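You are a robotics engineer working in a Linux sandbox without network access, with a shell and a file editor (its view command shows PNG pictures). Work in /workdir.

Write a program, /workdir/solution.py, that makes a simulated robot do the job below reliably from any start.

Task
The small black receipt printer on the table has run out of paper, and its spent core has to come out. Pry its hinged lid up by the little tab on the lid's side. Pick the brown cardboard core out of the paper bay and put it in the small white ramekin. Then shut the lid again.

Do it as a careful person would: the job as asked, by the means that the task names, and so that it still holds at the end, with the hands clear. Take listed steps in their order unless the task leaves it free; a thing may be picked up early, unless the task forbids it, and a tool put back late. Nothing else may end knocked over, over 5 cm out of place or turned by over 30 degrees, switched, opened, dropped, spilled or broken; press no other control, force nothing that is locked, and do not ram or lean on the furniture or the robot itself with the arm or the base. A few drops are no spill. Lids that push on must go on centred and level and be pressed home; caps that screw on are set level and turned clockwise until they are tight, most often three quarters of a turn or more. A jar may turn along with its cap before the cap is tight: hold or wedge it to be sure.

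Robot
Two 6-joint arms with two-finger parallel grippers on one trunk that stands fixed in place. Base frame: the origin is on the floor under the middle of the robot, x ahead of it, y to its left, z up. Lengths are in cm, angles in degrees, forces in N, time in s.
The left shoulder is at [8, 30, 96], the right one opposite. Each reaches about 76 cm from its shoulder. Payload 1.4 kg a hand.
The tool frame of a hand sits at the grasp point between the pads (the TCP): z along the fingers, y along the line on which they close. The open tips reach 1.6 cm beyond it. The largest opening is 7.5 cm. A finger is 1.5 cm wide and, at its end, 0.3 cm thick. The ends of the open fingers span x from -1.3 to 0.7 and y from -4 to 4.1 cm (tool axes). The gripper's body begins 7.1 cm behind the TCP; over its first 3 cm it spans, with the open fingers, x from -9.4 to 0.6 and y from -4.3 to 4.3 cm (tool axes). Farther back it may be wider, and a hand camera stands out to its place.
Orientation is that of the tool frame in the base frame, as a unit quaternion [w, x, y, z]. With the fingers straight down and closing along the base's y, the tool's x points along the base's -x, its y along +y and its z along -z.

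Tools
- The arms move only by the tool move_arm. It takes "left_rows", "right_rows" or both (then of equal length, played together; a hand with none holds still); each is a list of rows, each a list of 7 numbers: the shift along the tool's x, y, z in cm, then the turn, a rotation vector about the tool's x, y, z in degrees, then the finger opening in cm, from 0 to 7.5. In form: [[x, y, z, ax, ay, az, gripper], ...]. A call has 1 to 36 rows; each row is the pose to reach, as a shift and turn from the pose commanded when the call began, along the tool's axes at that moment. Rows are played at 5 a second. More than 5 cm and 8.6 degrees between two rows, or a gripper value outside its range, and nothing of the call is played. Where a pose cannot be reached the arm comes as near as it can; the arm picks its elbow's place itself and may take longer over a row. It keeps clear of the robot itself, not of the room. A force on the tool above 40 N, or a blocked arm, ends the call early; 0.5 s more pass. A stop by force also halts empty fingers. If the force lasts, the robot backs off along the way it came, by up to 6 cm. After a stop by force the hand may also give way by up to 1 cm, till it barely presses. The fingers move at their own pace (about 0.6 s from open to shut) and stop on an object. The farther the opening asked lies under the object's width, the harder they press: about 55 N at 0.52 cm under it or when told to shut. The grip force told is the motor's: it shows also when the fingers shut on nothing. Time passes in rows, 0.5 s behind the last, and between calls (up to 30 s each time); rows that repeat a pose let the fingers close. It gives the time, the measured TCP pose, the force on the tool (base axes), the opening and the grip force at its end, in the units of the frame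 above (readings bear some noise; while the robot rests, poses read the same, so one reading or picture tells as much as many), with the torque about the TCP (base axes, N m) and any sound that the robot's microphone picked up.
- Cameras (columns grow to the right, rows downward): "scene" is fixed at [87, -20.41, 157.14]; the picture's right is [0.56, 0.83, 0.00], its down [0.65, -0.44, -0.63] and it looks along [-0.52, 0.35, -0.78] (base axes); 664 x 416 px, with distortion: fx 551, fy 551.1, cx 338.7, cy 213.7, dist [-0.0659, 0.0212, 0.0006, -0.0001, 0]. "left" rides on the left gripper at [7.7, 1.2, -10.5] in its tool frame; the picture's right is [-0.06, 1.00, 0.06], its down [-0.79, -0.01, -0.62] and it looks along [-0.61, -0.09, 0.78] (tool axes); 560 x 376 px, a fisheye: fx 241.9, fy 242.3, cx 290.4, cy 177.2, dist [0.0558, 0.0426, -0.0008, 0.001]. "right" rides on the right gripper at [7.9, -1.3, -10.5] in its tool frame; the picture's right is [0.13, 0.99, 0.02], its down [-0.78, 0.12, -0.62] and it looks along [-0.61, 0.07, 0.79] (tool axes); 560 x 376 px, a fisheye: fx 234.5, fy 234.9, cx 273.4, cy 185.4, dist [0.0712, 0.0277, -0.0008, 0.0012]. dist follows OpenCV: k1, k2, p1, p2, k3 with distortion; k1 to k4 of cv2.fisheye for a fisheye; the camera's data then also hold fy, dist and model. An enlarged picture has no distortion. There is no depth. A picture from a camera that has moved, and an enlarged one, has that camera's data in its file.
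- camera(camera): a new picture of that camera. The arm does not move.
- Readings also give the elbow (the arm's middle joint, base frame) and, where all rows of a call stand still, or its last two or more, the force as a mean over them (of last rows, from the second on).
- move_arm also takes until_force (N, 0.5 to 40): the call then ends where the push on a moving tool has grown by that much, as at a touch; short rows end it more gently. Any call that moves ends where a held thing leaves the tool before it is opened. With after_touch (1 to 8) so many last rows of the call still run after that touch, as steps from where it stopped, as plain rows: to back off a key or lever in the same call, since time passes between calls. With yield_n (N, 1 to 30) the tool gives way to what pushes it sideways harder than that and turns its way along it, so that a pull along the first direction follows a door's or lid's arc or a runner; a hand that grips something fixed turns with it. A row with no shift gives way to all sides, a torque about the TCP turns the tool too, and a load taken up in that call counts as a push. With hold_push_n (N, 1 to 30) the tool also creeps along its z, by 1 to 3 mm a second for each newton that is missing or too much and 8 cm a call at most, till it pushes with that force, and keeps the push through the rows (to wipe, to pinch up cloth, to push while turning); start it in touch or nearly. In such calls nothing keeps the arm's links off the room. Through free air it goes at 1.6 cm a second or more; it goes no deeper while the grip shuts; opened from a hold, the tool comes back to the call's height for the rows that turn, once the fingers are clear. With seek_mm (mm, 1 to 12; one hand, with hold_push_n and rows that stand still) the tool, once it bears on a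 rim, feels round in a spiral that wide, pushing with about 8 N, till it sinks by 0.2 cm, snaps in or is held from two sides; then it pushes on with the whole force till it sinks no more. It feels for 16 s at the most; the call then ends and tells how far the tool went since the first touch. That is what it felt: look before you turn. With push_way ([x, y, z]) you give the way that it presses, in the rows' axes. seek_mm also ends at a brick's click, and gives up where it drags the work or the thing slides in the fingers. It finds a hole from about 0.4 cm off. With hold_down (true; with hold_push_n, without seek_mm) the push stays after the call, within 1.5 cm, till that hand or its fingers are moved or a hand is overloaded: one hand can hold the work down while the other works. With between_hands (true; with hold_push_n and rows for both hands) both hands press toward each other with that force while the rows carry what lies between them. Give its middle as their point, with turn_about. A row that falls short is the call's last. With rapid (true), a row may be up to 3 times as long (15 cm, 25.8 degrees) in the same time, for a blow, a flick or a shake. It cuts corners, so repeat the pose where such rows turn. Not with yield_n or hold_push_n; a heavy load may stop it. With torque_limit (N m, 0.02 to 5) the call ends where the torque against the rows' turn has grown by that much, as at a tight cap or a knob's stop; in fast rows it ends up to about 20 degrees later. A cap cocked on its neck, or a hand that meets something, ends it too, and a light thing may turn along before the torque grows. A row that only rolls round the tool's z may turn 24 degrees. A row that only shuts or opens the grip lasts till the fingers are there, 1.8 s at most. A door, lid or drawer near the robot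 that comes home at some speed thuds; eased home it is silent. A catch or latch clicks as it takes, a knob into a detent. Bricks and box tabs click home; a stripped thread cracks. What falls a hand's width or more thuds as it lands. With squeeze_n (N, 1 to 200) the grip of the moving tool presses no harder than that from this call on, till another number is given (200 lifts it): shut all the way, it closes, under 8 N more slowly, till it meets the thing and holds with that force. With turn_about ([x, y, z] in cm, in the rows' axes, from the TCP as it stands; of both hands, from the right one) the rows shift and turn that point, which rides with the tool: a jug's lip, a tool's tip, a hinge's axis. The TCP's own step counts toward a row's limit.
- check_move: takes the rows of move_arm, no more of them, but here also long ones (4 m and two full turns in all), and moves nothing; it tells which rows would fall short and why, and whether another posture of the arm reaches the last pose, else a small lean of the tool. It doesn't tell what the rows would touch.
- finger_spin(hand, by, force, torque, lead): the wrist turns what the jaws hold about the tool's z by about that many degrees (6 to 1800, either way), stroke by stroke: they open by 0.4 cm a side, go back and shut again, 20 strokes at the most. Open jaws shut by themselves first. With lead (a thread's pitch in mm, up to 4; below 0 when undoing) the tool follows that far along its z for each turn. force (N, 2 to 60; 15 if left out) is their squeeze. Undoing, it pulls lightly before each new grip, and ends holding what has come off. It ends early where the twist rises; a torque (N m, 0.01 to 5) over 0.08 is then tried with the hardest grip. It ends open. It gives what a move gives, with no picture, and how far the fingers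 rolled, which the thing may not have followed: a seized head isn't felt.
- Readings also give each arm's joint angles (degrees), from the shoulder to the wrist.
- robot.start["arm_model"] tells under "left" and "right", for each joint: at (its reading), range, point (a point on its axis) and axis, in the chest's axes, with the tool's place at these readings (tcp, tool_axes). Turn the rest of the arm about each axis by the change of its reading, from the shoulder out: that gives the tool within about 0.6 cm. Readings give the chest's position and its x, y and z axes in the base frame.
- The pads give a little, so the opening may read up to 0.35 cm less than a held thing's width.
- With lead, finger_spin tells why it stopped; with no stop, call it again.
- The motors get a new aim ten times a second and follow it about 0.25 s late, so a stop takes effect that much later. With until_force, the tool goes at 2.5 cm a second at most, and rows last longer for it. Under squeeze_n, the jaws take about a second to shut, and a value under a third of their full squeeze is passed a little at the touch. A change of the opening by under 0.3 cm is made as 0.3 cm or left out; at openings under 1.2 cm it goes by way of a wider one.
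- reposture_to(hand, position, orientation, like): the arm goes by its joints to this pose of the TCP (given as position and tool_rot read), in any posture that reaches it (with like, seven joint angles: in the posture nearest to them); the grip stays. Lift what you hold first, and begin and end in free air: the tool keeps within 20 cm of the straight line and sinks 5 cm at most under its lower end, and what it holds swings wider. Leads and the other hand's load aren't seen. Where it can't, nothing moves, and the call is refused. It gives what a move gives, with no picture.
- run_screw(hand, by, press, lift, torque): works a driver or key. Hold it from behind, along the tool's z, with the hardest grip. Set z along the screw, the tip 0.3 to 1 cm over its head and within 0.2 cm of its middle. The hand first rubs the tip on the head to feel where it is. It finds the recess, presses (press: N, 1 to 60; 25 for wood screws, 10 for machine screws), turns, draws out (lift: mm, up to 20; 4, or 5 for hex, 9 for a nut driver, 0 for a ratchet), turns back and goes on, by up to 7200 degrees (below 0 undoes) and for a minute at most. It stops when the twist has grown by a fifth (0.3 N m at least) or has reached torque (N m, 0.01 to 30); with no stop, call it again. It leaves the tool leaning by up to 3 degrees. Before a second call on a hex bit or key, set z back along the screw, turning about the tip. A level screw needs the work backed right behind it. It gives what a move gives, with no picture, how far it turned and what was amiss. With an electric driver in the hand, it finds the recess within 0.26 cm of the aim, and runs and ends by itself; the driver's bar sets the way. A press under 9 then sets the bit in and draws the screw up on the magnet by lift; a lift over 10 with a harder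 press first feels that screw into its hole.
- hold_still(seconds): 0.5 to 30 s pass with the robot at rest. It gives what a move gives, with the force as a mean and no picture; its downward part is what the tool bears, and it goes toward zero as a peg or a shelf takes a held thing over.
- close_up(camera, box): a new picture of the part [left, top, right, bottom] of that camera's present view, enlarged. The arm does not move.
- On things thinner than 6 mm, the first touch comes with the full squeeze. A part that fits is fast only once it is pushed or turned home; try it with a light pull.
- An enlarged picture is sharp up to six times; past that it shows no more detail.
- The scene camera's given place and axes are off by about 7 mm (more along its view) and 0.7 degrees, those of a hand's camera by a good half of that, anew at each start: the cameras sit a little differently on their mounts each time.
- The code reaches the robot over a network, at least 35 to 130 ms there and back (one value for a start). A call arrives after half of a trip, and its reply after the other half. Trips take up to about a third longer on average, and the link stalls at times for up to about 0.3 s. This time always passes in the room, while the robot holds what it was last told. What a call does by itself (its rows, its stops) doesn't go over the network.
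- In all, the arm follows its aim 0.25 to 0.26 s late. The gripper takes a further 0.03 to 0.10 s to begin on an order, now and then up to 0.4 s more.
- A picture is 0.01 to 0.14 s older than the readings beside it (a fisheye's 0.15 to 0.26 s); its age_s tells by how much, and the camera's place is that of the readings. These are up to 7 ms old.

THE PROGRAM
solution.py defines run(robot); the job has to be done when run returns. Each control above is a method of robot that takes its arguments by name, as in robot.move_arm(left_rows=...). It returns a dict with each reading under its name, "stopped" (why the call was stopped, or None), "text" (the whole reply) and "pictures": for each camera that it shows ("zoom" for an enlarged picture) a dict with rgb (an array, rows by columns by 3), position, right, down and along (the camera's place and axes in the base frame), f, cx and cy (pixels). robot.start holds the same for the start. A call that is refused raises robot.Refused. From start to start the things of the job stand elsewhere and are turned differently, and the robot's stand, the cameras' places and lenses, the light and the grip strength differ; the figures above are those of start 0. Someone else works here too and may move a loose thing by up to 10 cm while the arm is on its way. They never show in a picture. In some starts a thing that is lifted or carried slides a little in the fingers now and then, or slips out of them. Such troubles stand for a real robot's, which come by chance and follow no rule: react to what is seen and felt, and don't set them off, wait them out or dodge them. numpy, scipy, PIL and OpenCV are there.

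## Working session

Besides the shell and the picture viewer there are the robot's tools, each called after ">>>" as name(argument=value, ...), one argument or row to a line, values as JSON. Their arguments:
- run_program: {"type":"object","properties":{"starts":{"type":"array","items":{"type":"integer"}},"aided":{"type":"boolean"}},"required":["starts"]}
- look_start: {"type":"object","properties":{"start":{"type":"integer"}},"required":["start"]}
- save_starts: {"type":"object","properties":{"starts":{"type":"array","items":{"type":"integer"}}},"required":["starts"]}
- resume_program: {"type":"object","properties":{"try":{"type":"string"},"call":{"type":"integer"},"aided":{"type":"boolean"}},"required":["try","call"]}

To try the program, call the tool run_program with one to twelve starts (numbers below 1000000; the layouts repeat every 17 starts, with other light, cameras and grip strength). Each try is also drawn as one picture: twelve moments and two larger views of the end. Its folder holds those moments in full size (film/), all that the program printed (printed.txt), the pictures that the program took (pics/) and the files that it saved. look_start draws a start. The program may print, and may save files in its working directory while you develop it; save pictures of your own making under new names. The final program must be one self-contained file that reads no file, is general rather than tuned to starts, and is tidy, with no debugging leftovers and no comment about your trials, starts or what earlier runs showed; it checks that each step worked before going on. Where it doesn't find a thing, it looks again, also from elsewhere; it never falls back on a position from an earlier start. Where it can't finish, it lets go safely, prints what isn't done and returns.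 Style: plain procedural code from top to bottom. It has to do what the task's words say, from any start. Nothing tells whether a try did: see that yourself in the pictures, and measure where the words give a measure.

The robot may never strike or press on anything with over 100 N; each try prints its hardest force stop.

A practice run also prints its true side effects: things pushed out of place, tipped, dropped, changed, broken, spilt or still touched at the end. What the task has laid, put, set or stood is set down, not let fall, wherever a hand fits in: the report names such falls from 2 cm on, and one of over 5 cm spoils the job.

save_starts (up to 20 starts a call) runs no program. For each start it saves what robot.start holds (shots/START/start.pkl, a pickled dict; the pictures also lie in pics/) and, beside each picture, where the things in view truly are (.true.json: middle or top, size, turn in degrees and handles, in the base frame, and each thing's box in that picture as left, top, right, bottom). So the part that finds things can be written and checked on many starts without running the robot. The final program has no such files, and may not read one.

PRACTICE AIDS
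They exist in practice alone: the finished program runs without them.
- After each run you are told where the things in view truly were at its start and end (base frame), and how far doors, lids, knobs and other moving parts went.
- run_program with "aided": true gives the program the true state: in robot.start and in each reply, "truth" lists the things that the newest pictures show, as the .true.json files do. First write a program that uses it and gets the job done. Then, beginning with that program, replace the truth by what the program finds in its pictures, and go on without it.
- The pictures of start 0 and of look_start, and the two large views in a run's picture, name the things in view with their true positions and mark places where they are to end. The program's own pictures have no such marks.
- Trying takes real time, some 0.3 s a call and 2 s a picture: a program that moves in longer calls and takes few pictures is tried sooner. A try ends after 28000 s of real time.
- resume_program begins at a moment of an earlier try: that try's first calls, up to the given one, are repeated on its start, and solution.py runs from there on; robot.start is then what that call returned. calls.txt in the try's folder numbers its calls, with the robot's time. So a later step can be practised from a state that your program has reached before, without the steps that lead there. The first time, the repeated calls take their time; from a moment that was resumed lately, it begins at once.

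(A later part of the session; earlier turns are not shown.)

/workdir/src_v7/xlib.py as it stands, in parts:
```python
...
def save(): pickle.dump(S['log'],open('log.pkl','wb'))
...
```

View /workdir/runs/029_start714/film.png

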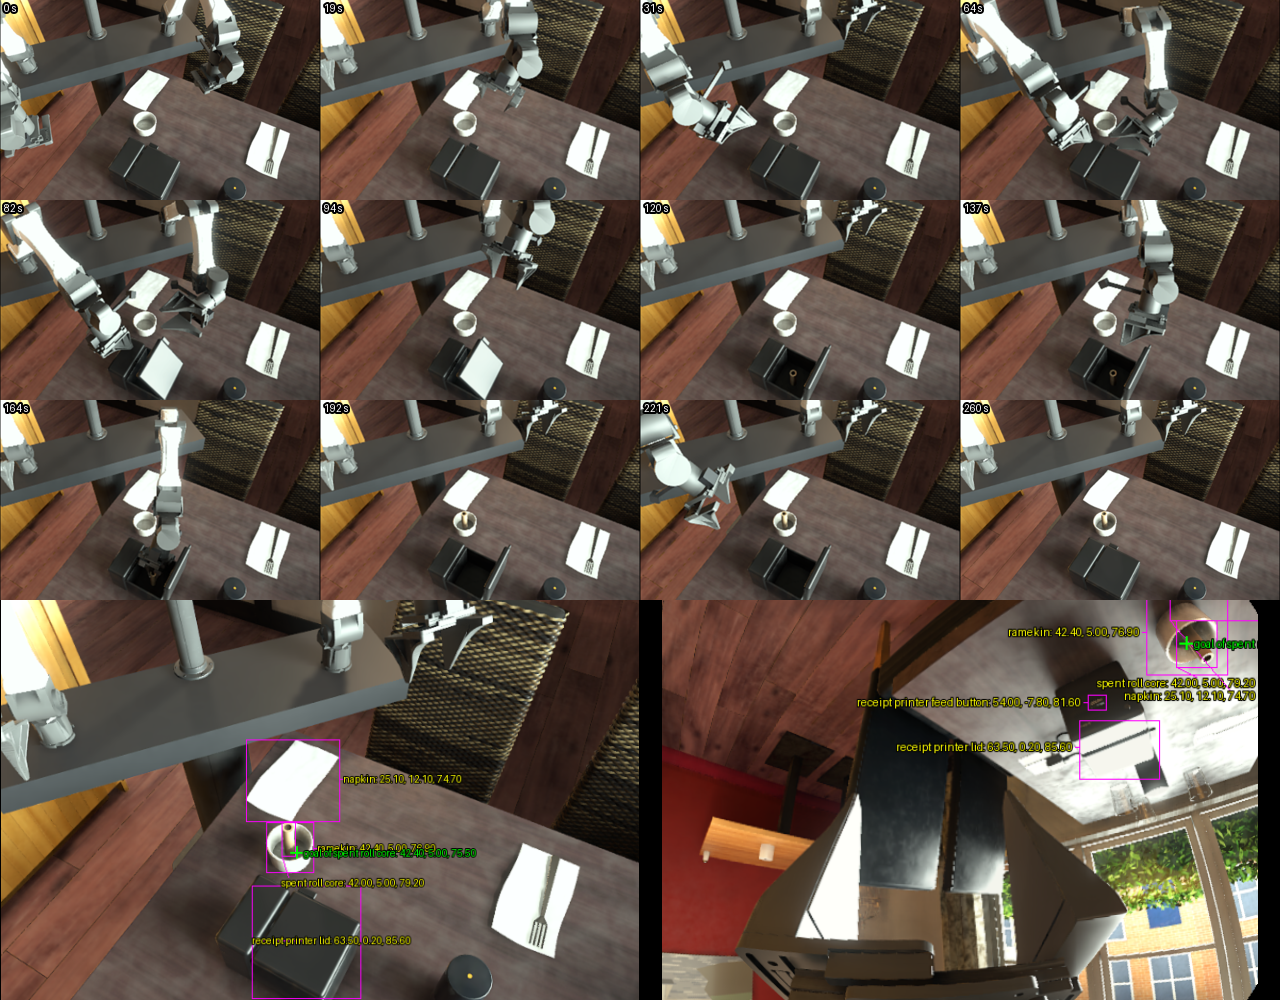

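>>> run_program(
  starts=[726,727,728,729,730,8500,8503,8507,8509,8511,8504,8510],
)

```text
start 726: the program ran to its end; ended at 251 s after 120 calls; force stops 0; side effects: none; picture: runs/030_start726/film.png
truly, at the start (base frame, cm): receipt printer lid middle [59.9, -11.9, 87.0], turned to -0.0 degrees (shut 0.0, open 95.0); spent roll core middle [59.8, -11.9, 80.8], turned 175.0 degrees; ramekin middle [56.7, 4.9, 78.0], turned -65.0 degrees; napkin middle [40.8, 23.4, 76.0], its own corners [[47.5, 32.7, 76.0], [36.7, 33.8, 76.0], [34.5, 14.2, 76.0], [45.3, 13.1, 76.0]], 100% lying open; receipt printer feed button middle [47.6, -10.9, 83.0], slid to -0.0 (shut 0.0, open 0.2); receipt printer middle [56.8, -11.7, 81.9], turned -95.0 degrees; receipt printer cord middle [64.6, -21.3, 77.7]; receipt printer plug middle [66.6, -27.4, 78.2], turned 173.0 degrees; fork middle [68.6, -26.6, 76.3], turned -5.0 degrees; napkin middle [69.9, -26.4, 76.0], its own corners [[63.2, -35.7, 76.0], [74.0, -36.8, 76.0], [76.1, -17.2, 76.0], [65.4, -16.1, 76.0]], 100% lying open
truly, at the end (base frame, cm): receipt printer lid middle [59.9, -11.9, 87.0], turned to -0.0 degrees (shut 0.0, open 95.0); spent roll core middle [56.5, 4.3, 80.3], turned -149.0 degrees; ramekin middle [56.7, 4.9, 78.0], turned -65.0 degrees; napkin middle [40.8, 23.4, 76.0], its own corners [[47.5, 32.7, 76.0], [36.7, 33.8, 76.0], [34.5, 14.2, 76.0], [45.3, 13.1, 76.0]], 100% lying open; receipt printer feed button middle [47.5, -10.9, 83.0], slid to -0.0 (shut 0.0, open 0.2); receipt printer middle [56.8, -11.7, 81.9], turned -95.0 degrees; receipt printer plug middle [66.6, -27.4, 78.2], turned 173.0 degrees; receipt printer cord middle [64.7, -21.3, 77.8]
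truly, parts that move: receipt printer lid turns from 0 (shut) to 95 (open) degrees: -0 at the start, -0 to 94.2 on the way, -0 at the end; receipt printer feed button slides from 0 (shut) to 2 (open) mm: -0 at the start, -0 to -0 on the way, -0 at the end
Done: the core is in the ramekin and the lid is shut.

start 727: the program ran to its end; ended at 239 s after 124 calls; force stops 0; side effects: none; picture: runs/030_start727/film.png
truly, at the start (base frame, cm): receipt printer lid middle [59.0, -8.6, 86.8], turned to -0.0 degrees (shut 0.0, open 95.0); spent roll core middle [58.8, -8.6, 80.9], turned 174.0 degrees; ramekin middle [45.9, 11.1, 78.0], turned -135.0 degrees; napkin middle [40.7, 27.1, 75.8], its own corners [[47.5, 36.3, 75.8], [36.8, 37.6, 75.8], [34.2, 18.0, 75.8], [44.9, 16.7, 75.8]], 100% lying open; receipt printer feed button middle [46.6, -7.4, 82.7], slid to -0.0 (shut 0.0, open 0.2); receipt printer middle [55.8, -8.3, 81.7], turned -96.0 degrees; receipt printer plug middle [65.3, -24.3, 78.0], turned 172.0 degrees; receipt printer cord middle [63.5, -18.1, 77.5]; fork middle [67.4, -23.5, 76.0], turned -6.0 degrees; napkin middle [68.6, -23.3, 75.8], its own corners [[61.7, -32.5, 75.8], [72.5, -33.8, 75.8], [75.1, -14.2, 75.8], [64.3, -12.9, 75.8]], 100% lying open
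truly, at the end (base frame, cm): receipt printer lid middle [59.0, -8.6, 86.8], turned to -0.0 degrees (shut 0.0, open 95.0); spent roll core middle [46.3, 10.8, 80.4], turned -152.0 degrees; ramekin middle [45.9, 11.1, 78.0], turned -135.0 degrees; napkin middle [40.7, 27.1, 75.8], its own corners [[47.5, 36.3, 75.8], [36.8, 37.6, 75.8], [34.2, 18.0, 75.8], [44.9, 16.7, 75.8]], 100% lying open; receipt printer feed button middle [46.6, -7.4, 82.7], slid to -0.0 (shut 0.0, open 0.2); receipt printer middle [55.8, -8.3, 81.7], turned -96.0 degrees; receipt printer plug middle [65.3, -24.3, 78.0], turned 172.0 degrees; receipt printer cord middle [63.5, -18.1, 77.5]
truly, parts that move: receipt printer lid turns from 0 (shut) to 95 (open) degrees: -0 at the start, -0 to 95 on the way, -0 at the end; receipt printer feed button slides from 0 (shut) to 2 (open) mm: -0 at the start, -0 to -0 on the way, -0 at the end
Done: the core is in the ramekin and the lid is shut.

start 728: the program ran to its end; ended at 241 s after 119 calls; force stops 1, the hardest at 40 N; side effects: none; picture: runs/030_start728/film.png
truly, at the start (base frame, cm): receipt printer lid middle [60.1, -5.7, 86.2], turned to -0.0 degrees (shut 0.0, open 95.0); spent roll core middle [60.0, -5.7, 80.2], turned -179.0 degrees; ramekin middle [51.4, 10.2, 77.3], turned 145.0 degrees; napkin middle [37.5, 27.4, 75.3], its own corners [[43.1, 37.4, 75.3], [32.3, 37.3, 75.3], [32.2, 17.6, 75.3], [43.0, 17.6, 75.3]], 100% lying open; receipt printer feed button middle [47.7, -6.0, 82.2], slid to -0.0 (shut 0.0, open 0.2); receipt printer middle [57.0, -5.8, 81.1], turned -89.0 degrees; receipt printer plug middle [68.4, -20.5, 77.4], turned 179.0 degrees; receipt printer cord middle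 [65.8, -14.6, 77.0]; fork middle [70.3, -19.5, 75.5], turned 1.0 degrees; napkin middle [71.5, -19.1, 75.3], its own corners [[65.9, -29.1, 75.3], [76.7, -29.0, 75.3], [76.8, -9.3, 75.3], [66.0, -9.3, 75.2]], 100% lying open
truly, at the end (base frame, cm): receipt printer lid middle [60.1, -5.7, 86.2], turned to -0.0 degrees (shut 0.0, open 95.0); spent roll core middle [51.3, 9.7, 79.6], turned -149.0 degrees; ramekin middle [51.4, 10.2, 77.3], turned 145.0 degrees; napkin middle [37.5, 27.4, 75.3], its own corners [[43.1, 37.4, 75.3], [32.3, 37.3, 75.3], [32.2, 17.6, 75.3], [43.0, 17.6, 75.3]], 100% lying open; receipt printer feed button middle [47.7, -6.0, 82.2], slid to -0.0 (shut 0.0, open 0.2); receipt printer middle [57.0, -5.8, 81.1], turned -89.0 degrees
truly, parts that move: receipt printer lid turns from 0 (shut) to 95 (open) degrees: -0 at the start, -0 to 93.5 on the way, -0 at the end; receipt printer feed button slides from 0 (shut) to 2 (open) mm: -0 at the start, -0 to -0 on the way, -0 at the end
Done: the core is in the ramekin and the lid is shut.

start 729: the program ran to its end; ended at 247 s after 121 calls; force stops 0; side effects: none; picture: runs/030_start729/film.png
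truly, at the start (base frame, cm): receipt printer lid middle [57.6, -15.1, 85.5], turned to -0.0 degrees (shut 0.0, open 95.0); spent roll core middle [57.4, -15.1, 79.2], turned 174.0 degrees; ramekin middle [62.5, -1.0, 76.6], turned -103.0 degrees; napkin middle [39.0, 20.5, 74.6], its own corners [[45.8, 29.7, 74.6], [35.0, 30.9, 74.6], [32.5, 11.4, 74.6], [43.3, 10.1, 74.6]], 100% lying open; receipt printer feed button middle [45.2, -13.9, 81.5], slid to -0.0 (shut 0.0, open 0.2); receipt printer middle [54.4, -14.8, 80.4], turned -96.0 degrees; receipt printer cord middle [62.1, -24.6, 76.3]; receipt printer plug middle [64.0, -30.7, 76.7], turned 172.0 degrees; fork middle [66.0, -30.0, 74.8], turned -5.0 degrees; napkin middle [67.3, -29.7, 74.6], its own corners [[60.5, -39.0, 74.6], [71.2, -40.2, 74.6], [73.7, -20.6, 74.6], [62.9, -19.4, 74.5]], 100% lying open; table lantern middle [80.3, -12.2, 81.2], turned 175.0 degrees
truly, at the end (base frame, cm): receipt printer lid middle [57.6, -15.0, 85.5], turned to -0.0 degrees (shut 0.0, open 95.0); spent roll core middle [62.1, -1.3, 78.6], turned -169.0 degrees; ramekin middle [62.5, -1.0, 76.6], turned -103.0 degrees; receipt printer feed button middle [45.2, -13.9, 81.5], slid to -0.0 (shut 0.0, open 0.2); napkin middle [39.0, 20.5, 74.6], its own corners [[45.8, 29.7, 74.6], [35.0, 30.9, 74.6], [32.5, 11.4, 74.6], [43.3, 10.1, 74.6]], 100% lying open; receipt printer middle [54.4, -14.8, 80.4], turned -95.0 degrees; receipt printer plug middle [64.0, -30.7, 76.7], turned 172.0 degrees; receipt printer cord middle [62.1, -24.6, 76.3]; fork middle [66.0, -30.0, 74.8], turned -5.0 degrees; napkin middle [67.3, -29.7, 74.6], its own corners [[60.5, -39.0, 74.6], [71.2, -40.2, 74.6], [73.7, -20.6, 74.6],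 [62.9, -19.4, 74.5]], 100% lying open
truly, parts that move: receipt printer lid turns from 0 (shut) to 95 (open) degrees: -0 at the start, -0 to 94.5 on the way, -0 at the end; receipt printer feed button slides from 0 (shut) to 2 (open) mm: -0 at the start, -0 to -0 on the way, -0 at the end
Done: the core is in the ramekin and the lid is shut.

start 730: the program ran to its end; ended at 239 s after 118 calls; force stops 0; side effects: none; picture: runs/030_start730/film.png
truly, at the start (base frame, cm): receipt printer lid middle [57.5, -9.1, 85.1], turned to -0.0 degrees (shut 0.0, open 95.0); ramekin middle [49.6, 5.6, 76.0], turned 60.0 degrees; napkin middle [35.2, 24.2, 74.1], its own corners [[41.0, 34.2, 74.1], [30.2, 34.2, 74.1], [29.8, 14.5, 74.1], [40.7, 14.4, 74.1]], 100% lying open; receipt printer feed button middle [45.1, -9.3, 81.0], slid to -0.0 (shut 0.0, open 0.2); receipt printer middle [54.4, -9.2, 80.0], turned -89.0 degrees; receipt printer plug middle [65.6, -23.9, 76.3], turned 179.0 degrees; receipt printer cord middle [63.1, -18.0, 75.8]; fork middle [67.6, -23.0, 74.3], turned 1.0 degrees; napkin middle [68.8, -22.6, 74.1], its own corners [[63.0, -32.5, 74.1], [73.8, -32.6, 74.1], [74.2, -12.8, 74.1], [63.4, -12.8, 74.1]], 100% lying open
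truly, at the end (base frame, cm): receipt printer lid middle [57.5, -9.1, 85.1], turned to -0.0 degrees (shut 0.0, open 95.0); spent roll core middle [49.2, 5.3, 78.1], turned -164.0 degrees; ramekin middle [49.6, 5.6, 76.0], turned 60.0 degrees; napkin middle [35.2, 24.2, 74.1], its own corners [[41.0, 34.2, 74.1], [30.2, 34.2, 74.1], [29.8, 14.5, 74.1], [40.7, 14.4, 74.1]], 100% lying open; receipt printer feed button middle [45.1, -9.3, 81.0], slid to -0.0 (shut 0.0, open 0.2); receipt printer middle [54.4, -9.2, 80.0], turned -89.0 degrees; receipt printer plug middle [65.6, -23.9, 76.3], turned 179.0 degrees; receipt printer cord middle [63.1, -18.0, 75.8]
truly, parts that move: receipt printer lid turns from 0 (shut) to 95 (open) degrees: -0 at the start, -0 to 92.5 on the way, -0 at the end; receipt printer feed button slides from 0 (shut) to 2 (open) mm: -0 at the start, -0 to -0 on the way, -0 at the end
Done: the core is in the ramekin and the lid is shut.

start 8500: the program ran to its end; ended at 258 s after 132 calls; force stops 0; side effects: none; picture: runs/030_start8500/film.png
truly, at the start (base frame, cm): receipt printer lid middle [63.5, 0.2, 85.7], turned to -0.0 degrees (shut 0.0, open 95.0); spent roll core middle [63.4, 0.1, 79.7], turned -140.0 degrees; ramekin middle [42.4, 5.0, 76.9], turned 175.0 degrees; napkin middle [25.1, 12.1, 74.7], its own corners [[23.4, 23.4, 74.7], [14.9, 16.6, 74.7], [27.1, 1.1, 74.7], [35.5, 7.9, 74.7]], 100% lying open; receipt printer feed button middle [54.0, -7.7, 81.6], slid to -0.0 (shut 0.0, open 0.2); napkin middle [67.3, 42.7, 74.7], its own corners [[65.5, 54.0, 74.7], [57.1, 47.2, 74.7], [69.3, 31.7, 74.7], [77.7, 38.5, 74.7]], 100% lying open; receipt printer middle [61.1, -1.8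, 80.6], turned -50.0 degrees; fork middle [68.4, 44.0, 74.9], turned -138.0 degrees; table lantern middle [77.4, 18.4, 81.3], turned -140.0 degrees; receipt printer cord middle [73.4, -3.2, 76.4]
truly, at the end (base frame, cm): receipt printer lid middle [62.5, 0.3, 85.6], turned to -0.0 degrees (shut 0.0, open 95.0); spent roll core middle [42.4, 4.9, 79.2], turned -75.0 degrees; ramekin middle [42.4, 5.0, 76.9], turned 175.0 degrees; napkin middle [25.1, 12.1, 74.7], its own corners [[23.4, 23.4, 74.7], [14.9, 16.6, 74.7], [27.1, 1.1, 74.7], [35.5, 7.9, 74.7]], 100% lying open; receipt printer feed button middle [53.6, -8.3, 81.6], slid to -0.0 (shut 0.0, open 0.2)
truly, parts that move: receipt printer lid turns from 0 (shut) to 95 (open) degrees: -0 at the start, -0 to 91 on the way, -0 at the end; receipt printer feed button slides from 0 (shut) to 2 (open) mm: -0 at the start, -0 to -0 on the way, -0 at the end
Done: the core is in the ramekin and the lid is shut.

start 8503: the program ran to its end; ended at 243 s after 123 calls; force stops 0; side effects: none; picture: runs/030_start8503/film.png
truly, at the start (base frame, cm): receipt printer lid middle [59.0, -14.0, 85.1], turned to -0.0 degrees (shut 0.0, open 95.0); ramekin middle [60.3, 8.8, 76.3], turned -178.0 degrees; receipt printer plug middle [54.9, -30.4, 76.3], turned 136.0 degrees; receipt printer cord middle [57.0, -24.3, 75.8]; fork middle [57.0, -31.0, 74.4], turned -42.0 degrees; napkin middle [58.1, -31.5, 74.1], its own corners [[47.1, -34.9, 74.1], [55.1, -42.3, 74.1], [68.7, -28.0, 74.1], [60.8, -20.6, 74.1]], 100% lying open; receipt printer middle [56.6, -11.9, 80.0], turned -132.0 degrees; receipt printer feed button middle [49.7, -5.7, 81.1], slid to -0.0 (shut 0.0, open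 0.2); napkin middle [65.1, 25.6, 74.1], its own corners [[76.1, 29.1, 74.1], [68.2, 36.4, 74.1], [54.5, 22.1, 74.1], [62.5, 14.8, 74.1]], 100% lying open; table lantern middle [79.0, -25.2, 80.8], turned 138.0 degrees
truly, at the end (base frame, cm): receipt printer lid middle [59.0, -14.0, 85.1], turned to -0.0 degrees (shut 0.0, open 95.0); spent roll core middle [60.1, 8.7, 78.8], turned 121.0 degrees; ramekin middle [60.3, 8.8, 76.3], turned -178.0 degrees; receipt printer plug middle [54.9, -30.4, 76.3], turned 136.0 degrees; receipt printer cord middle [57.0, -24.3, 75.8]; fork middle [57.0, -31.0, 74.4], turned -42.0 degrees; napkin middle [58.1, -31.5, 74.1], its own corners [[47.1, -34.9, 74.1], [55.1, -42.3, 74.1], [68.7, -28.0, 74.1], [60.8, -20.6, 74.1]], 100% lying open; receipt printer feed button middle [49.7, -5.7, 81.1], slid to -0.0 (shut 0.0, open 0.2); receipt printer middle [56.6, -11.9, 80.0], turned -132.0 degrees; napkin middle [65.1, 25.6, 74.1], its own corners [[76.1, 29.1, 74.1], [68.2, 36.4, 74.1], [54.5, 22.1, 74.1], [62.5, 14.8, 74.1]], 100% lying open
truly, parts that move: receipt printer lid turns from 0 (shut) to 95 (open) degrees: -0 at the start, -0 to 85.3 on the way, -0 at the end; receipt printer feed button slides from 0 (shut) to 2 (open) mm: -0 at the start, -0 to -0 on the way, -0 at the end
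Done: the core is in the ramekin and the lid is shut.

start 8507: the program ran to its end; ended at 250 s after 122 calls; force stops 0; side effects: none; picture: runs/030_start8507/film.png
truly, at the start (base frame, cm): receipt printer lid middle [58.8, -8.5, 85.4], turned to -0.0 degrees (shut 0.0, open 95.0); ramekin middle [64.4, 10.1, 76.3], turned 62.0 degrees; receipt printer plug middle [55.2, -25.1, 76.6], turned 138.0 degrees; fork middle [57.4, -25.6, 74.7], turned -40.0 degrees; napkin middle [58.5, -26.1, 74.4], its own corners [[47.6, -29.8, 74.4], [55.8, -37.0, 74.4], [69.0, -22.3, 74.4], [60.8, -15.1, 74.4]], 100% lying open; receipt printer cord middle [57.2, -18.9, 76.1]; napkin middle [63.7, 31.3, 74.4], its own corners [[74.6, 35.0, 74.4], [66.4, 42.1, 74.4], [53.3, 27.4, 74.4], [61.4, 20.3, 74.4]], 100% lying open; receipt printer middle [56.4, -6.5, 80.3], turned -130.0 degrees; receipt printer feed button middle [49.3, -0.6, 81.3], slid to -0.0 (shut 0.0, open 0.2); table lantern middle [79.1, -19.1, 81.1], turned 140.0 degrees; leather chair middle [32.4, -40.5, 50.1], turned -40.0 degrees
truly, at the end (base frame, cm): receipt printer lid middle [58.8, -8.5, 85.4], turned to -0.0 degrees (shut 0.0, open 95.0); spent roll core middle [64.4, 10.1, 78.7], turned 158.0 degrees; ramekin middle [64.4, 10.1, 76.3], turned 62.0 degrees; receipt printer plug middle [55.2, -25.0, 76.6], turned 138.0 degrees; fork middle [57.4, -25.6, 74.7], turned -40.0 degrees; receipt printer cord middle [57.2, -18.9, 76.1]; napkin middle [58.5, -26.1, 74.4], its own corners [[47.6, -29.8, 74.4], [55.8, -37.0, 74.4], [69.0, -22.3, 74.4], [60.8, -15.1, 74.4]], 100% lying open; napkin middle [63.7, 31.3, 74.4], its own corners [[74.6, 35.0, 74.4], [66.4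, 42.1, 74.4], [53.3, 27.4, 74.4], [61.4, 20.3, 74.4]], 100% lying open; receipt printer feed button middle [49.3, -0.6, 81.3], slid to -0.0 (shut 0.0, open 0.2); receipt printer middle [56.4, -6.5, 80.3], turned -130.0 degrees
truly, parts that move: receipt printer lid turns from 0 (shut) to 95 (open) degrees: -0 at the start, -0 to 90.4 on the way, -0 at the end; receipt printer feed button slides from 0 (shut) to 2 (open) mm: -0 at the start, -0 to -0 on the way, -0 at the end
Done: the core is in the ramekin and the lid is shut.

start 8509: the program ran to its end; ended at 301 s after 126 calls; force stops 0; side effects: none; picture: runs/030_start8509/film.png
truly, at the start (base frame, cm): receipt printer lid middle [60.9, -11.9, 85.0], turned to -0.0 degrees (shut 0.0, open 95.0); spent roll core middle [60.7, -12.0, 78.9], turned 176.0 degrees; ramekin middle [65.1, 9.5, 76.1], turned -1.0 degrees; napkin middle [41.1, 23.0, 74.1], its own corners [[47.6, 32.4, 74.1], [36.8, 33.3, 74.1], [35.0, 13.6, 74.1], [45.8, 12.8, 74.1]], 100% lying open; receipt printer feed button middle [48.5, -11.2, 81.0], slid to -0.0 (shut 0.0, open 0.2); receipt printer middle [57.7, -11.8, 79.9], turned -94.0 degrees; receipt printer cord middle [65.7, -21.3, 75.8]; receipt printer plug middle [67.8, -27.3, 76.2], turned 174.0 degrees; fork middle [69.8, -26.5, 74.3], turned -3.0 degrees; napkin middle [71.1, -26.2, 74.1], its own corners [[64.6, -35.7, 74.1], [75.4, -36.6, 74.1], [77.2, -16.9, 74.1], [66.4, -16.0, 74.0]], 100% lying open
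truly, at the end (base frame, cm): receipt printer lid middle [60.9, -11.9, 85.0], turned to -0.0 degrees (shut 0.0, open 95.0); spent roll core middle [64.0, 8.1, 78.0], turned -151.0 degrees; ramekin middle [65.1, 9.5, 76.1], turned -1.0 degrees; napkin middle [41.1, 23.0, 74.1], its own corners [[47.6, 32.4, 74.1], [36.8, 33.3, 74.1], [35.0, 13.6, 74.1], [45.8, 12.8, 74.1]], 100% lying open; receipt printer feed button middle [48.5, -11.2, 81.0], slid to -0.0 (shut 0.0, open 0.2); receipt printer middle [57.7, -11.8, 79.9], turned -94.0 degrees; receipt printer plug middle [67.8, -27.3, 76.2], turned 174.0 degrees; receipt printer cord middle [65.7, -21.3, 75.8]
truly, parts that move: receipt printer lid turns from 0 (shut) to 95 (open) degrees: -0 at the start, -0 to 93.7 on the way, -0 at the end; receipt printer feed button slides from 0 (shut) to 2 (open) mm: -0 at the start, -0 to -0 on the way, -0 at the end
Done: the core is in the ramekin and the lid is shut.

start 8511: the program ran to its end; ended at 278 s after 131 calls; force stops 0; side effects: none; picture: runs/030_start8511/film.png
truly, at the start (base frame, cm): receipt printer lid middle [64.1, 1.3, 86.5], turned to -0.0 degrees (shut 0.0, open 95.0); ramekin middle [48.2, 8.0, 77.5], turned -53.0 degrees; napkin middle [25.5, 11.9, 75.6], its own corners [[23.3, 23.2, 75.6], [15.1, 16.2, 75.6], [27.7, 1.0, 75.6], [36.0, 8.1, 75.6]], 100% lying open; receipt printer feed button middle [54.9, -7.0, 82.5], slid to -0.0 (shut 0.0, open 0.2); napkin middle [66.7, 43.8, 75.6], its own corners [[64.5, 55.1, 75.6], [56.3, 48.1, 75.6], [68.9, 32.9, 75.6], [77.2, 40.0, 75.6]], 100% lying open; receipt printer middle [61.8, -0.8, 81.4], turned -49.0 degrees; fork middle [67.7, 45.2, 75.8],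 turned -136.0 degrees; table lantern middle [77.5, 19.9, 82.2], turned -138.0 degrees
truly, at the end (base frame, cm): receipt printer lid middle [64.1, 1.3, 86.5], turned to -0.0 degrees (shut 0.0, open 95.0); spent roll core middle [48.3, 7.8, 79.6], turned -138.0 degrees; ramekin middle [48.2, 8.0, 77.5], turned -53.0 degrees; napkin middle [25.5, 11.9, 75.6], its own corners [[23.3, 23.2, 75.6], [15.1, 16.2, 75.6], [27.7, 1.0, 75.6], [36.0, 8.1, 75.6]], 100% lying open; receipt printer feed button middle [54.9, -7.0, 82.5], slid to -0.0 (shut 0.0, open 0.2)
truly, parts that move: receipt printer lid turns from 0 (shut) to 95 (open) degrees: -0 at the start, -0 to 91.2 on the way, -0 at the end; receipt printer feed button slides from 0 (shut) to 2 (open) mm: -0 at the start, -0 to -0 on the way, -0 at the end
Done: the core is in the ramekin and the lid is shut.

start 8504: the program ran to its end; ended at 237 s after 119 calls; force stops 0; side effects: none; picture: runs/030_start8504/film.png
truly, at the start (base frame, cm): receipt printer lid middle [63.5, -12.3, 85.1], turned to -0.0 degrees (shut 0.0, open 95.0); ramekin middle [49.2, -0.7, 76.1], turned 41.0 degrees; napkin middle [40.6, 20.6, 74.1], its own corners [[46.2, 30.6, 74.1], [35.3, 30.5, 74.1], [35.4, 10.7, 74.1], [46.2, 10.9, 74.1]], 100% lying open; receipt printer feed button middle [51.1, -12.8, 81.0], slid to -0.0 (shut 0.0, open 0.2); receipt printer middle [60.3, -12.5, 80.0], turned -88.0 degrees; receipt printer cord middle [69.2, -21.2, 75.8]; receipt printer plug middle [71.8, -27.0, 76.3], turned 180.0 degrees; fork middle [73.8, -26.0, 74.4], turned 2.0 degrees; napkin middle [75.0, -25.6, 74.1], its own corners [[69.4, -35.7, 74.1], [80.2, -35.5, 74.1], [80.2, -15.8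, 74.1], [69.4, -15.9, 74.1]], 100% lying open
truly, at the end (base frame, cm): receipt printer lid middle [63.5, -12.3, 85.1], turned to -0.0 degrees (shut 0.0, open 95.0); spent roll core middle [48.9, -1.1, 78.4], turned -161.0 degrees; ramekin middle [49.2, -0.7, 76.1], turned 41.0 degrees; napkin middle [40.6, 20.6, 74.1], its own corners [[46.2, 30.6, 74.1], [35.3, 30.5, 74.1], [35.4, 10.7, 74.1], [46.2, 10.9, 74.1]], 100% lying open; receipt printer feed button middle [51.1, -12.8, 81.0], slid to -0.0 (shut 0.0, open 0.2); receipt printer middle [60.3, -12.5, 80.0], turned -88.0 degrees
truly, parts that move: receipt printer lid turns from 0 (shut) to 95 (open) degrees: -0 at the start, -0 to 93.7 on the way, -0 at the end; receipt printer feed button slides from 0 (shut) to 2 (open) mm: -0 at the start, -0 to -0 on the way, -0 at the end
Done: the core is in the ramekin and the lid is shut.

start 8510: the program ran to its end; ended at 246 s after 121 calls; force stops 0; side effects: none; picture: runs/030_start8510/film.png
truly, at the start (base frame, cm): receipt printer lid middle [60.5, -5.5, 85.7], turned to -0.0 degrees (shut 0.0, open 95.0); ramekin middle [64.1, 11.7, 76.8], turned 56.0 degrees; napkin middle [41.8, 29.9, 74.7], its own corners [[48.6, 39.2, 74.7], [37.8, 40.4, 74.7], [35.4, 20.8, 74.7], [46.2, 19.6, 74.7]], 100% lying open; receipt printer feed button middle [48.2, -4.5, 81.6], slid to -0.0 (shut 0.0, open 0.2); receipt printer middle [57.4, -5.3, 80.6], turned -95.0 degrees; receipt printer plug middle [67.0, -21.1, 76.9], turned 173.0 degrees; receipt printer cord middle [65.1, -15.0, 76.4]; fork middle [69.1, -20.4, 75.0], turned -5.0 degrees; napkin middle [70.3, -20.1, 74.7], its own corners [[63.5, -29.4, 74.7], [74.3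, -30.6, 74.7], [76.7, -11.0, 74.7], [65.9, -9.8, 74.7]], 100% lying open
truly, at the end (base frame, cm): receipt printer lid middle [60.5, -5.5, 85.7], turned to -0.0 degrees (shut 0.0, open 95.0); spent roll core middle [63.6, 12.1, 78.9], turned 165.0 degrees; ramekin middle [64.1, 11.7, 76.8], turned 56.0 degrees; napkin middle [41.8, 29.9, 74.7], its own corners [[48.6, 39.2, 74.7], [37.8, 40.4, 74.7], [35.4, 20.8, 74.7], [46.2, 19.6, 74.7]], 100% lying open; receipt printer feed button middle [48.2, -4.5, 81.6], slid to -0.0 (shut 0.0, open 0.2); receipt printer middle [57.4, -5.3, 80.6], turned -95.0 degrees
truly, parts that move: receipt printer lid turns from 0 (shut) to 95 (open) degrees: -0 at the start, -0 to 94.5 on the way, -0 at the end; receipt printer feed button slides from 0 (shut) to 2 (open) mm: -0 at the start, -0 to -0 on the way, -0 at the end
Done: the core is in the ramekin and the lid is shut.
```

View /workdir/runs/030_start8509/film.png

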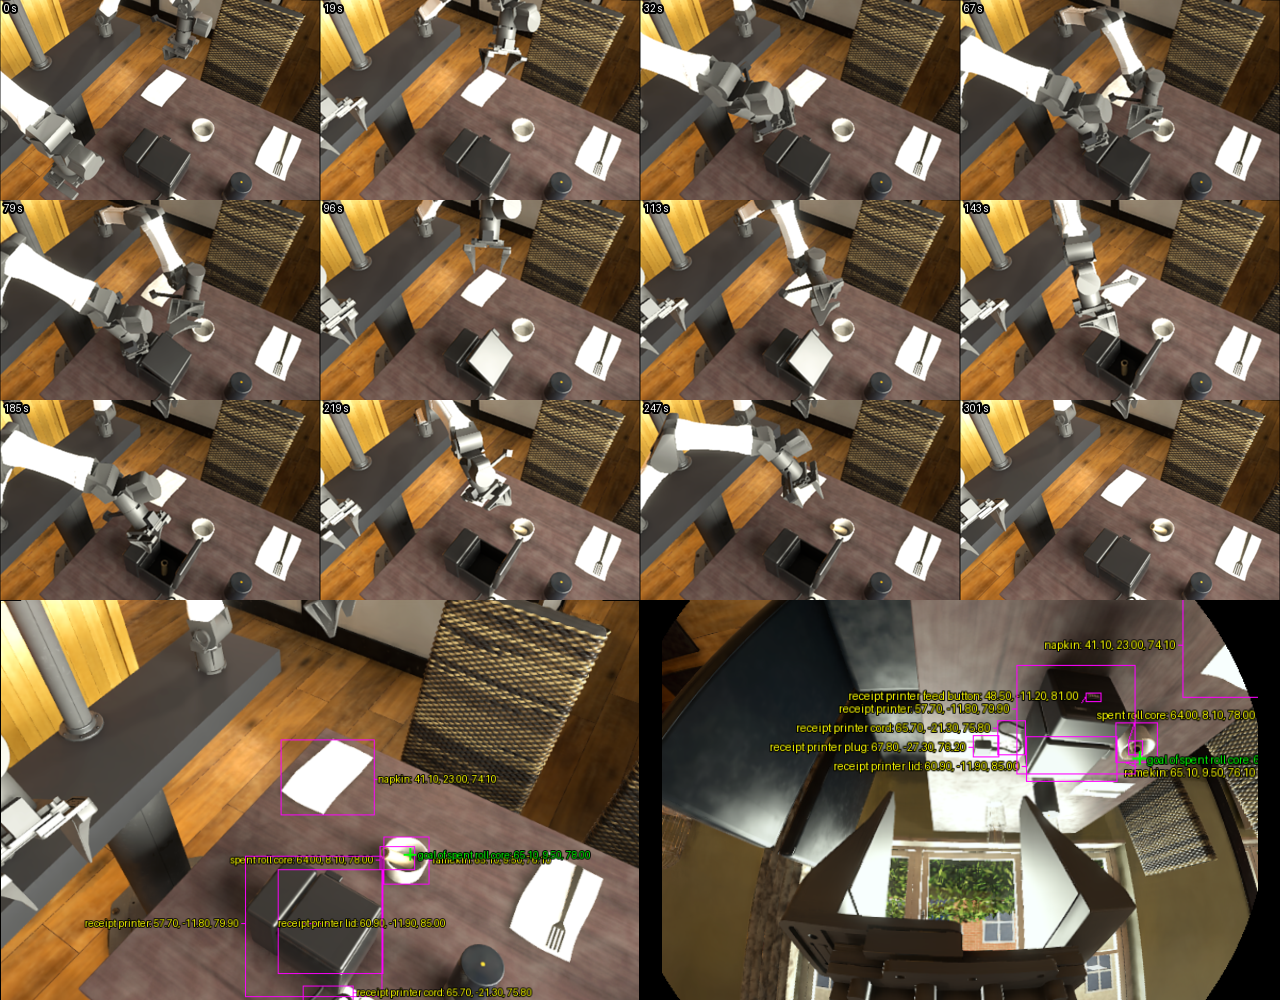

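```bash
cd /workdir && ls runs/030_start728 runs/030_start8509/pics | tail -20; grep -n -i "stop" runs/030_start728/calls.txt | cut -c1-400; echo; tail -32 runs/030_start728/calls.txt | cut -c1-170; for d in runs/029_* runs/030_*; do echo $d $(grep -c -i "squeeze" $d/calls.txt) $(grep -c -i "stopped\|blocked" $d/calls.txt); done
```

```text
105_right.json
105_right.png
113_left.json
113_left.png
114_right.json
114_right.png
124_left.json
124_left.png
127_right.json
127_right.png
131_left.json
131_left.png
135_right.json
135_right.png
139_left.json
139_left.png
149_left.json
149_left.png
152_right.json
152_right.png

88 178.1 s move_arm
89 178.2 s camera
90 178.3 s camera
91 179.2 s move_arm
92 181.0 s move_arm
93 181.8 s move_arm
94 183.3 s move_arm
95 185.9 s move_arm
96 189.9 s move_arm
97 194.1 s move_arm
98 194.2 s camera
99 198.2 s move_arm
100 201.8 s move_arm
101 201.9 s camera
102 205.3 s move_arm
103 212.0 s move_arm
104 212.1 s camera
105 216.7 s move_arm
106 218.6 s move_arm
107 219.8 s move_arm
108 221.1 s move_arm
109 221.9 s move_arm
110 223.3 s move_arm
111 226.8 s move_arm
112 227.6 s reposture_to
113 230.9 s move_arm
114 231.8 s reposture_to
115 231.9 s camera
116 235.1 s move_arm
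117 238.3 s move_arm
118 238.4 s camera
119 241.4 s move_arm
runs/029_start714 0 0
runs/029_start715 0 0
runs/029_start716 0 0
runs/029_start717 0 0
runs/029_start718 0 0
runs/029_start719 0 0
runs/029_start720 0 0
runs/029_start721 0 0
runs/029_start722 0 0
runs/029_start723 0 0
runs/029_start724 0 0
runs/029_start725 0 0
runs/030_start726 0 0
runs/030_start727 0 0
runs/030_start728 0 0
runs/030_start729 0 0
runs/030_start730 0 0
runs/030_start8500 0 0
runs/030_start8503 0 0
runs/030_start8504 0 0
runs/030_start8507 0 0
runs/030_start8509 0 0
runs/030_start8510 0 0
runs/030_start8511 0 0
```

```bash
cd /workdir && ls runs/030_start8509/film | tail -3 && python3 - <<'E'
from PIL import Image
import glob
a=Image.open('runs/030_start8509/film.png').crop((330,810,620,910)).resize((1160,400),Image.LANCZOS)
b=Image.open('runs/030_start8509/pics/124_left.png').convert('RGB'); c=Image.open('runs/030_start8509/pics/131_left.png').convert('RGB')
o=Image.new('RGB',(1160,400+376)); o.paste(a,(0,0)); o.paste(b,(0,400)); o.paste(c,(580,400)); o.save('/tmp/z8509.png')
E
```

```text
09_219s.png
10_247s.png
11_301s.png
```

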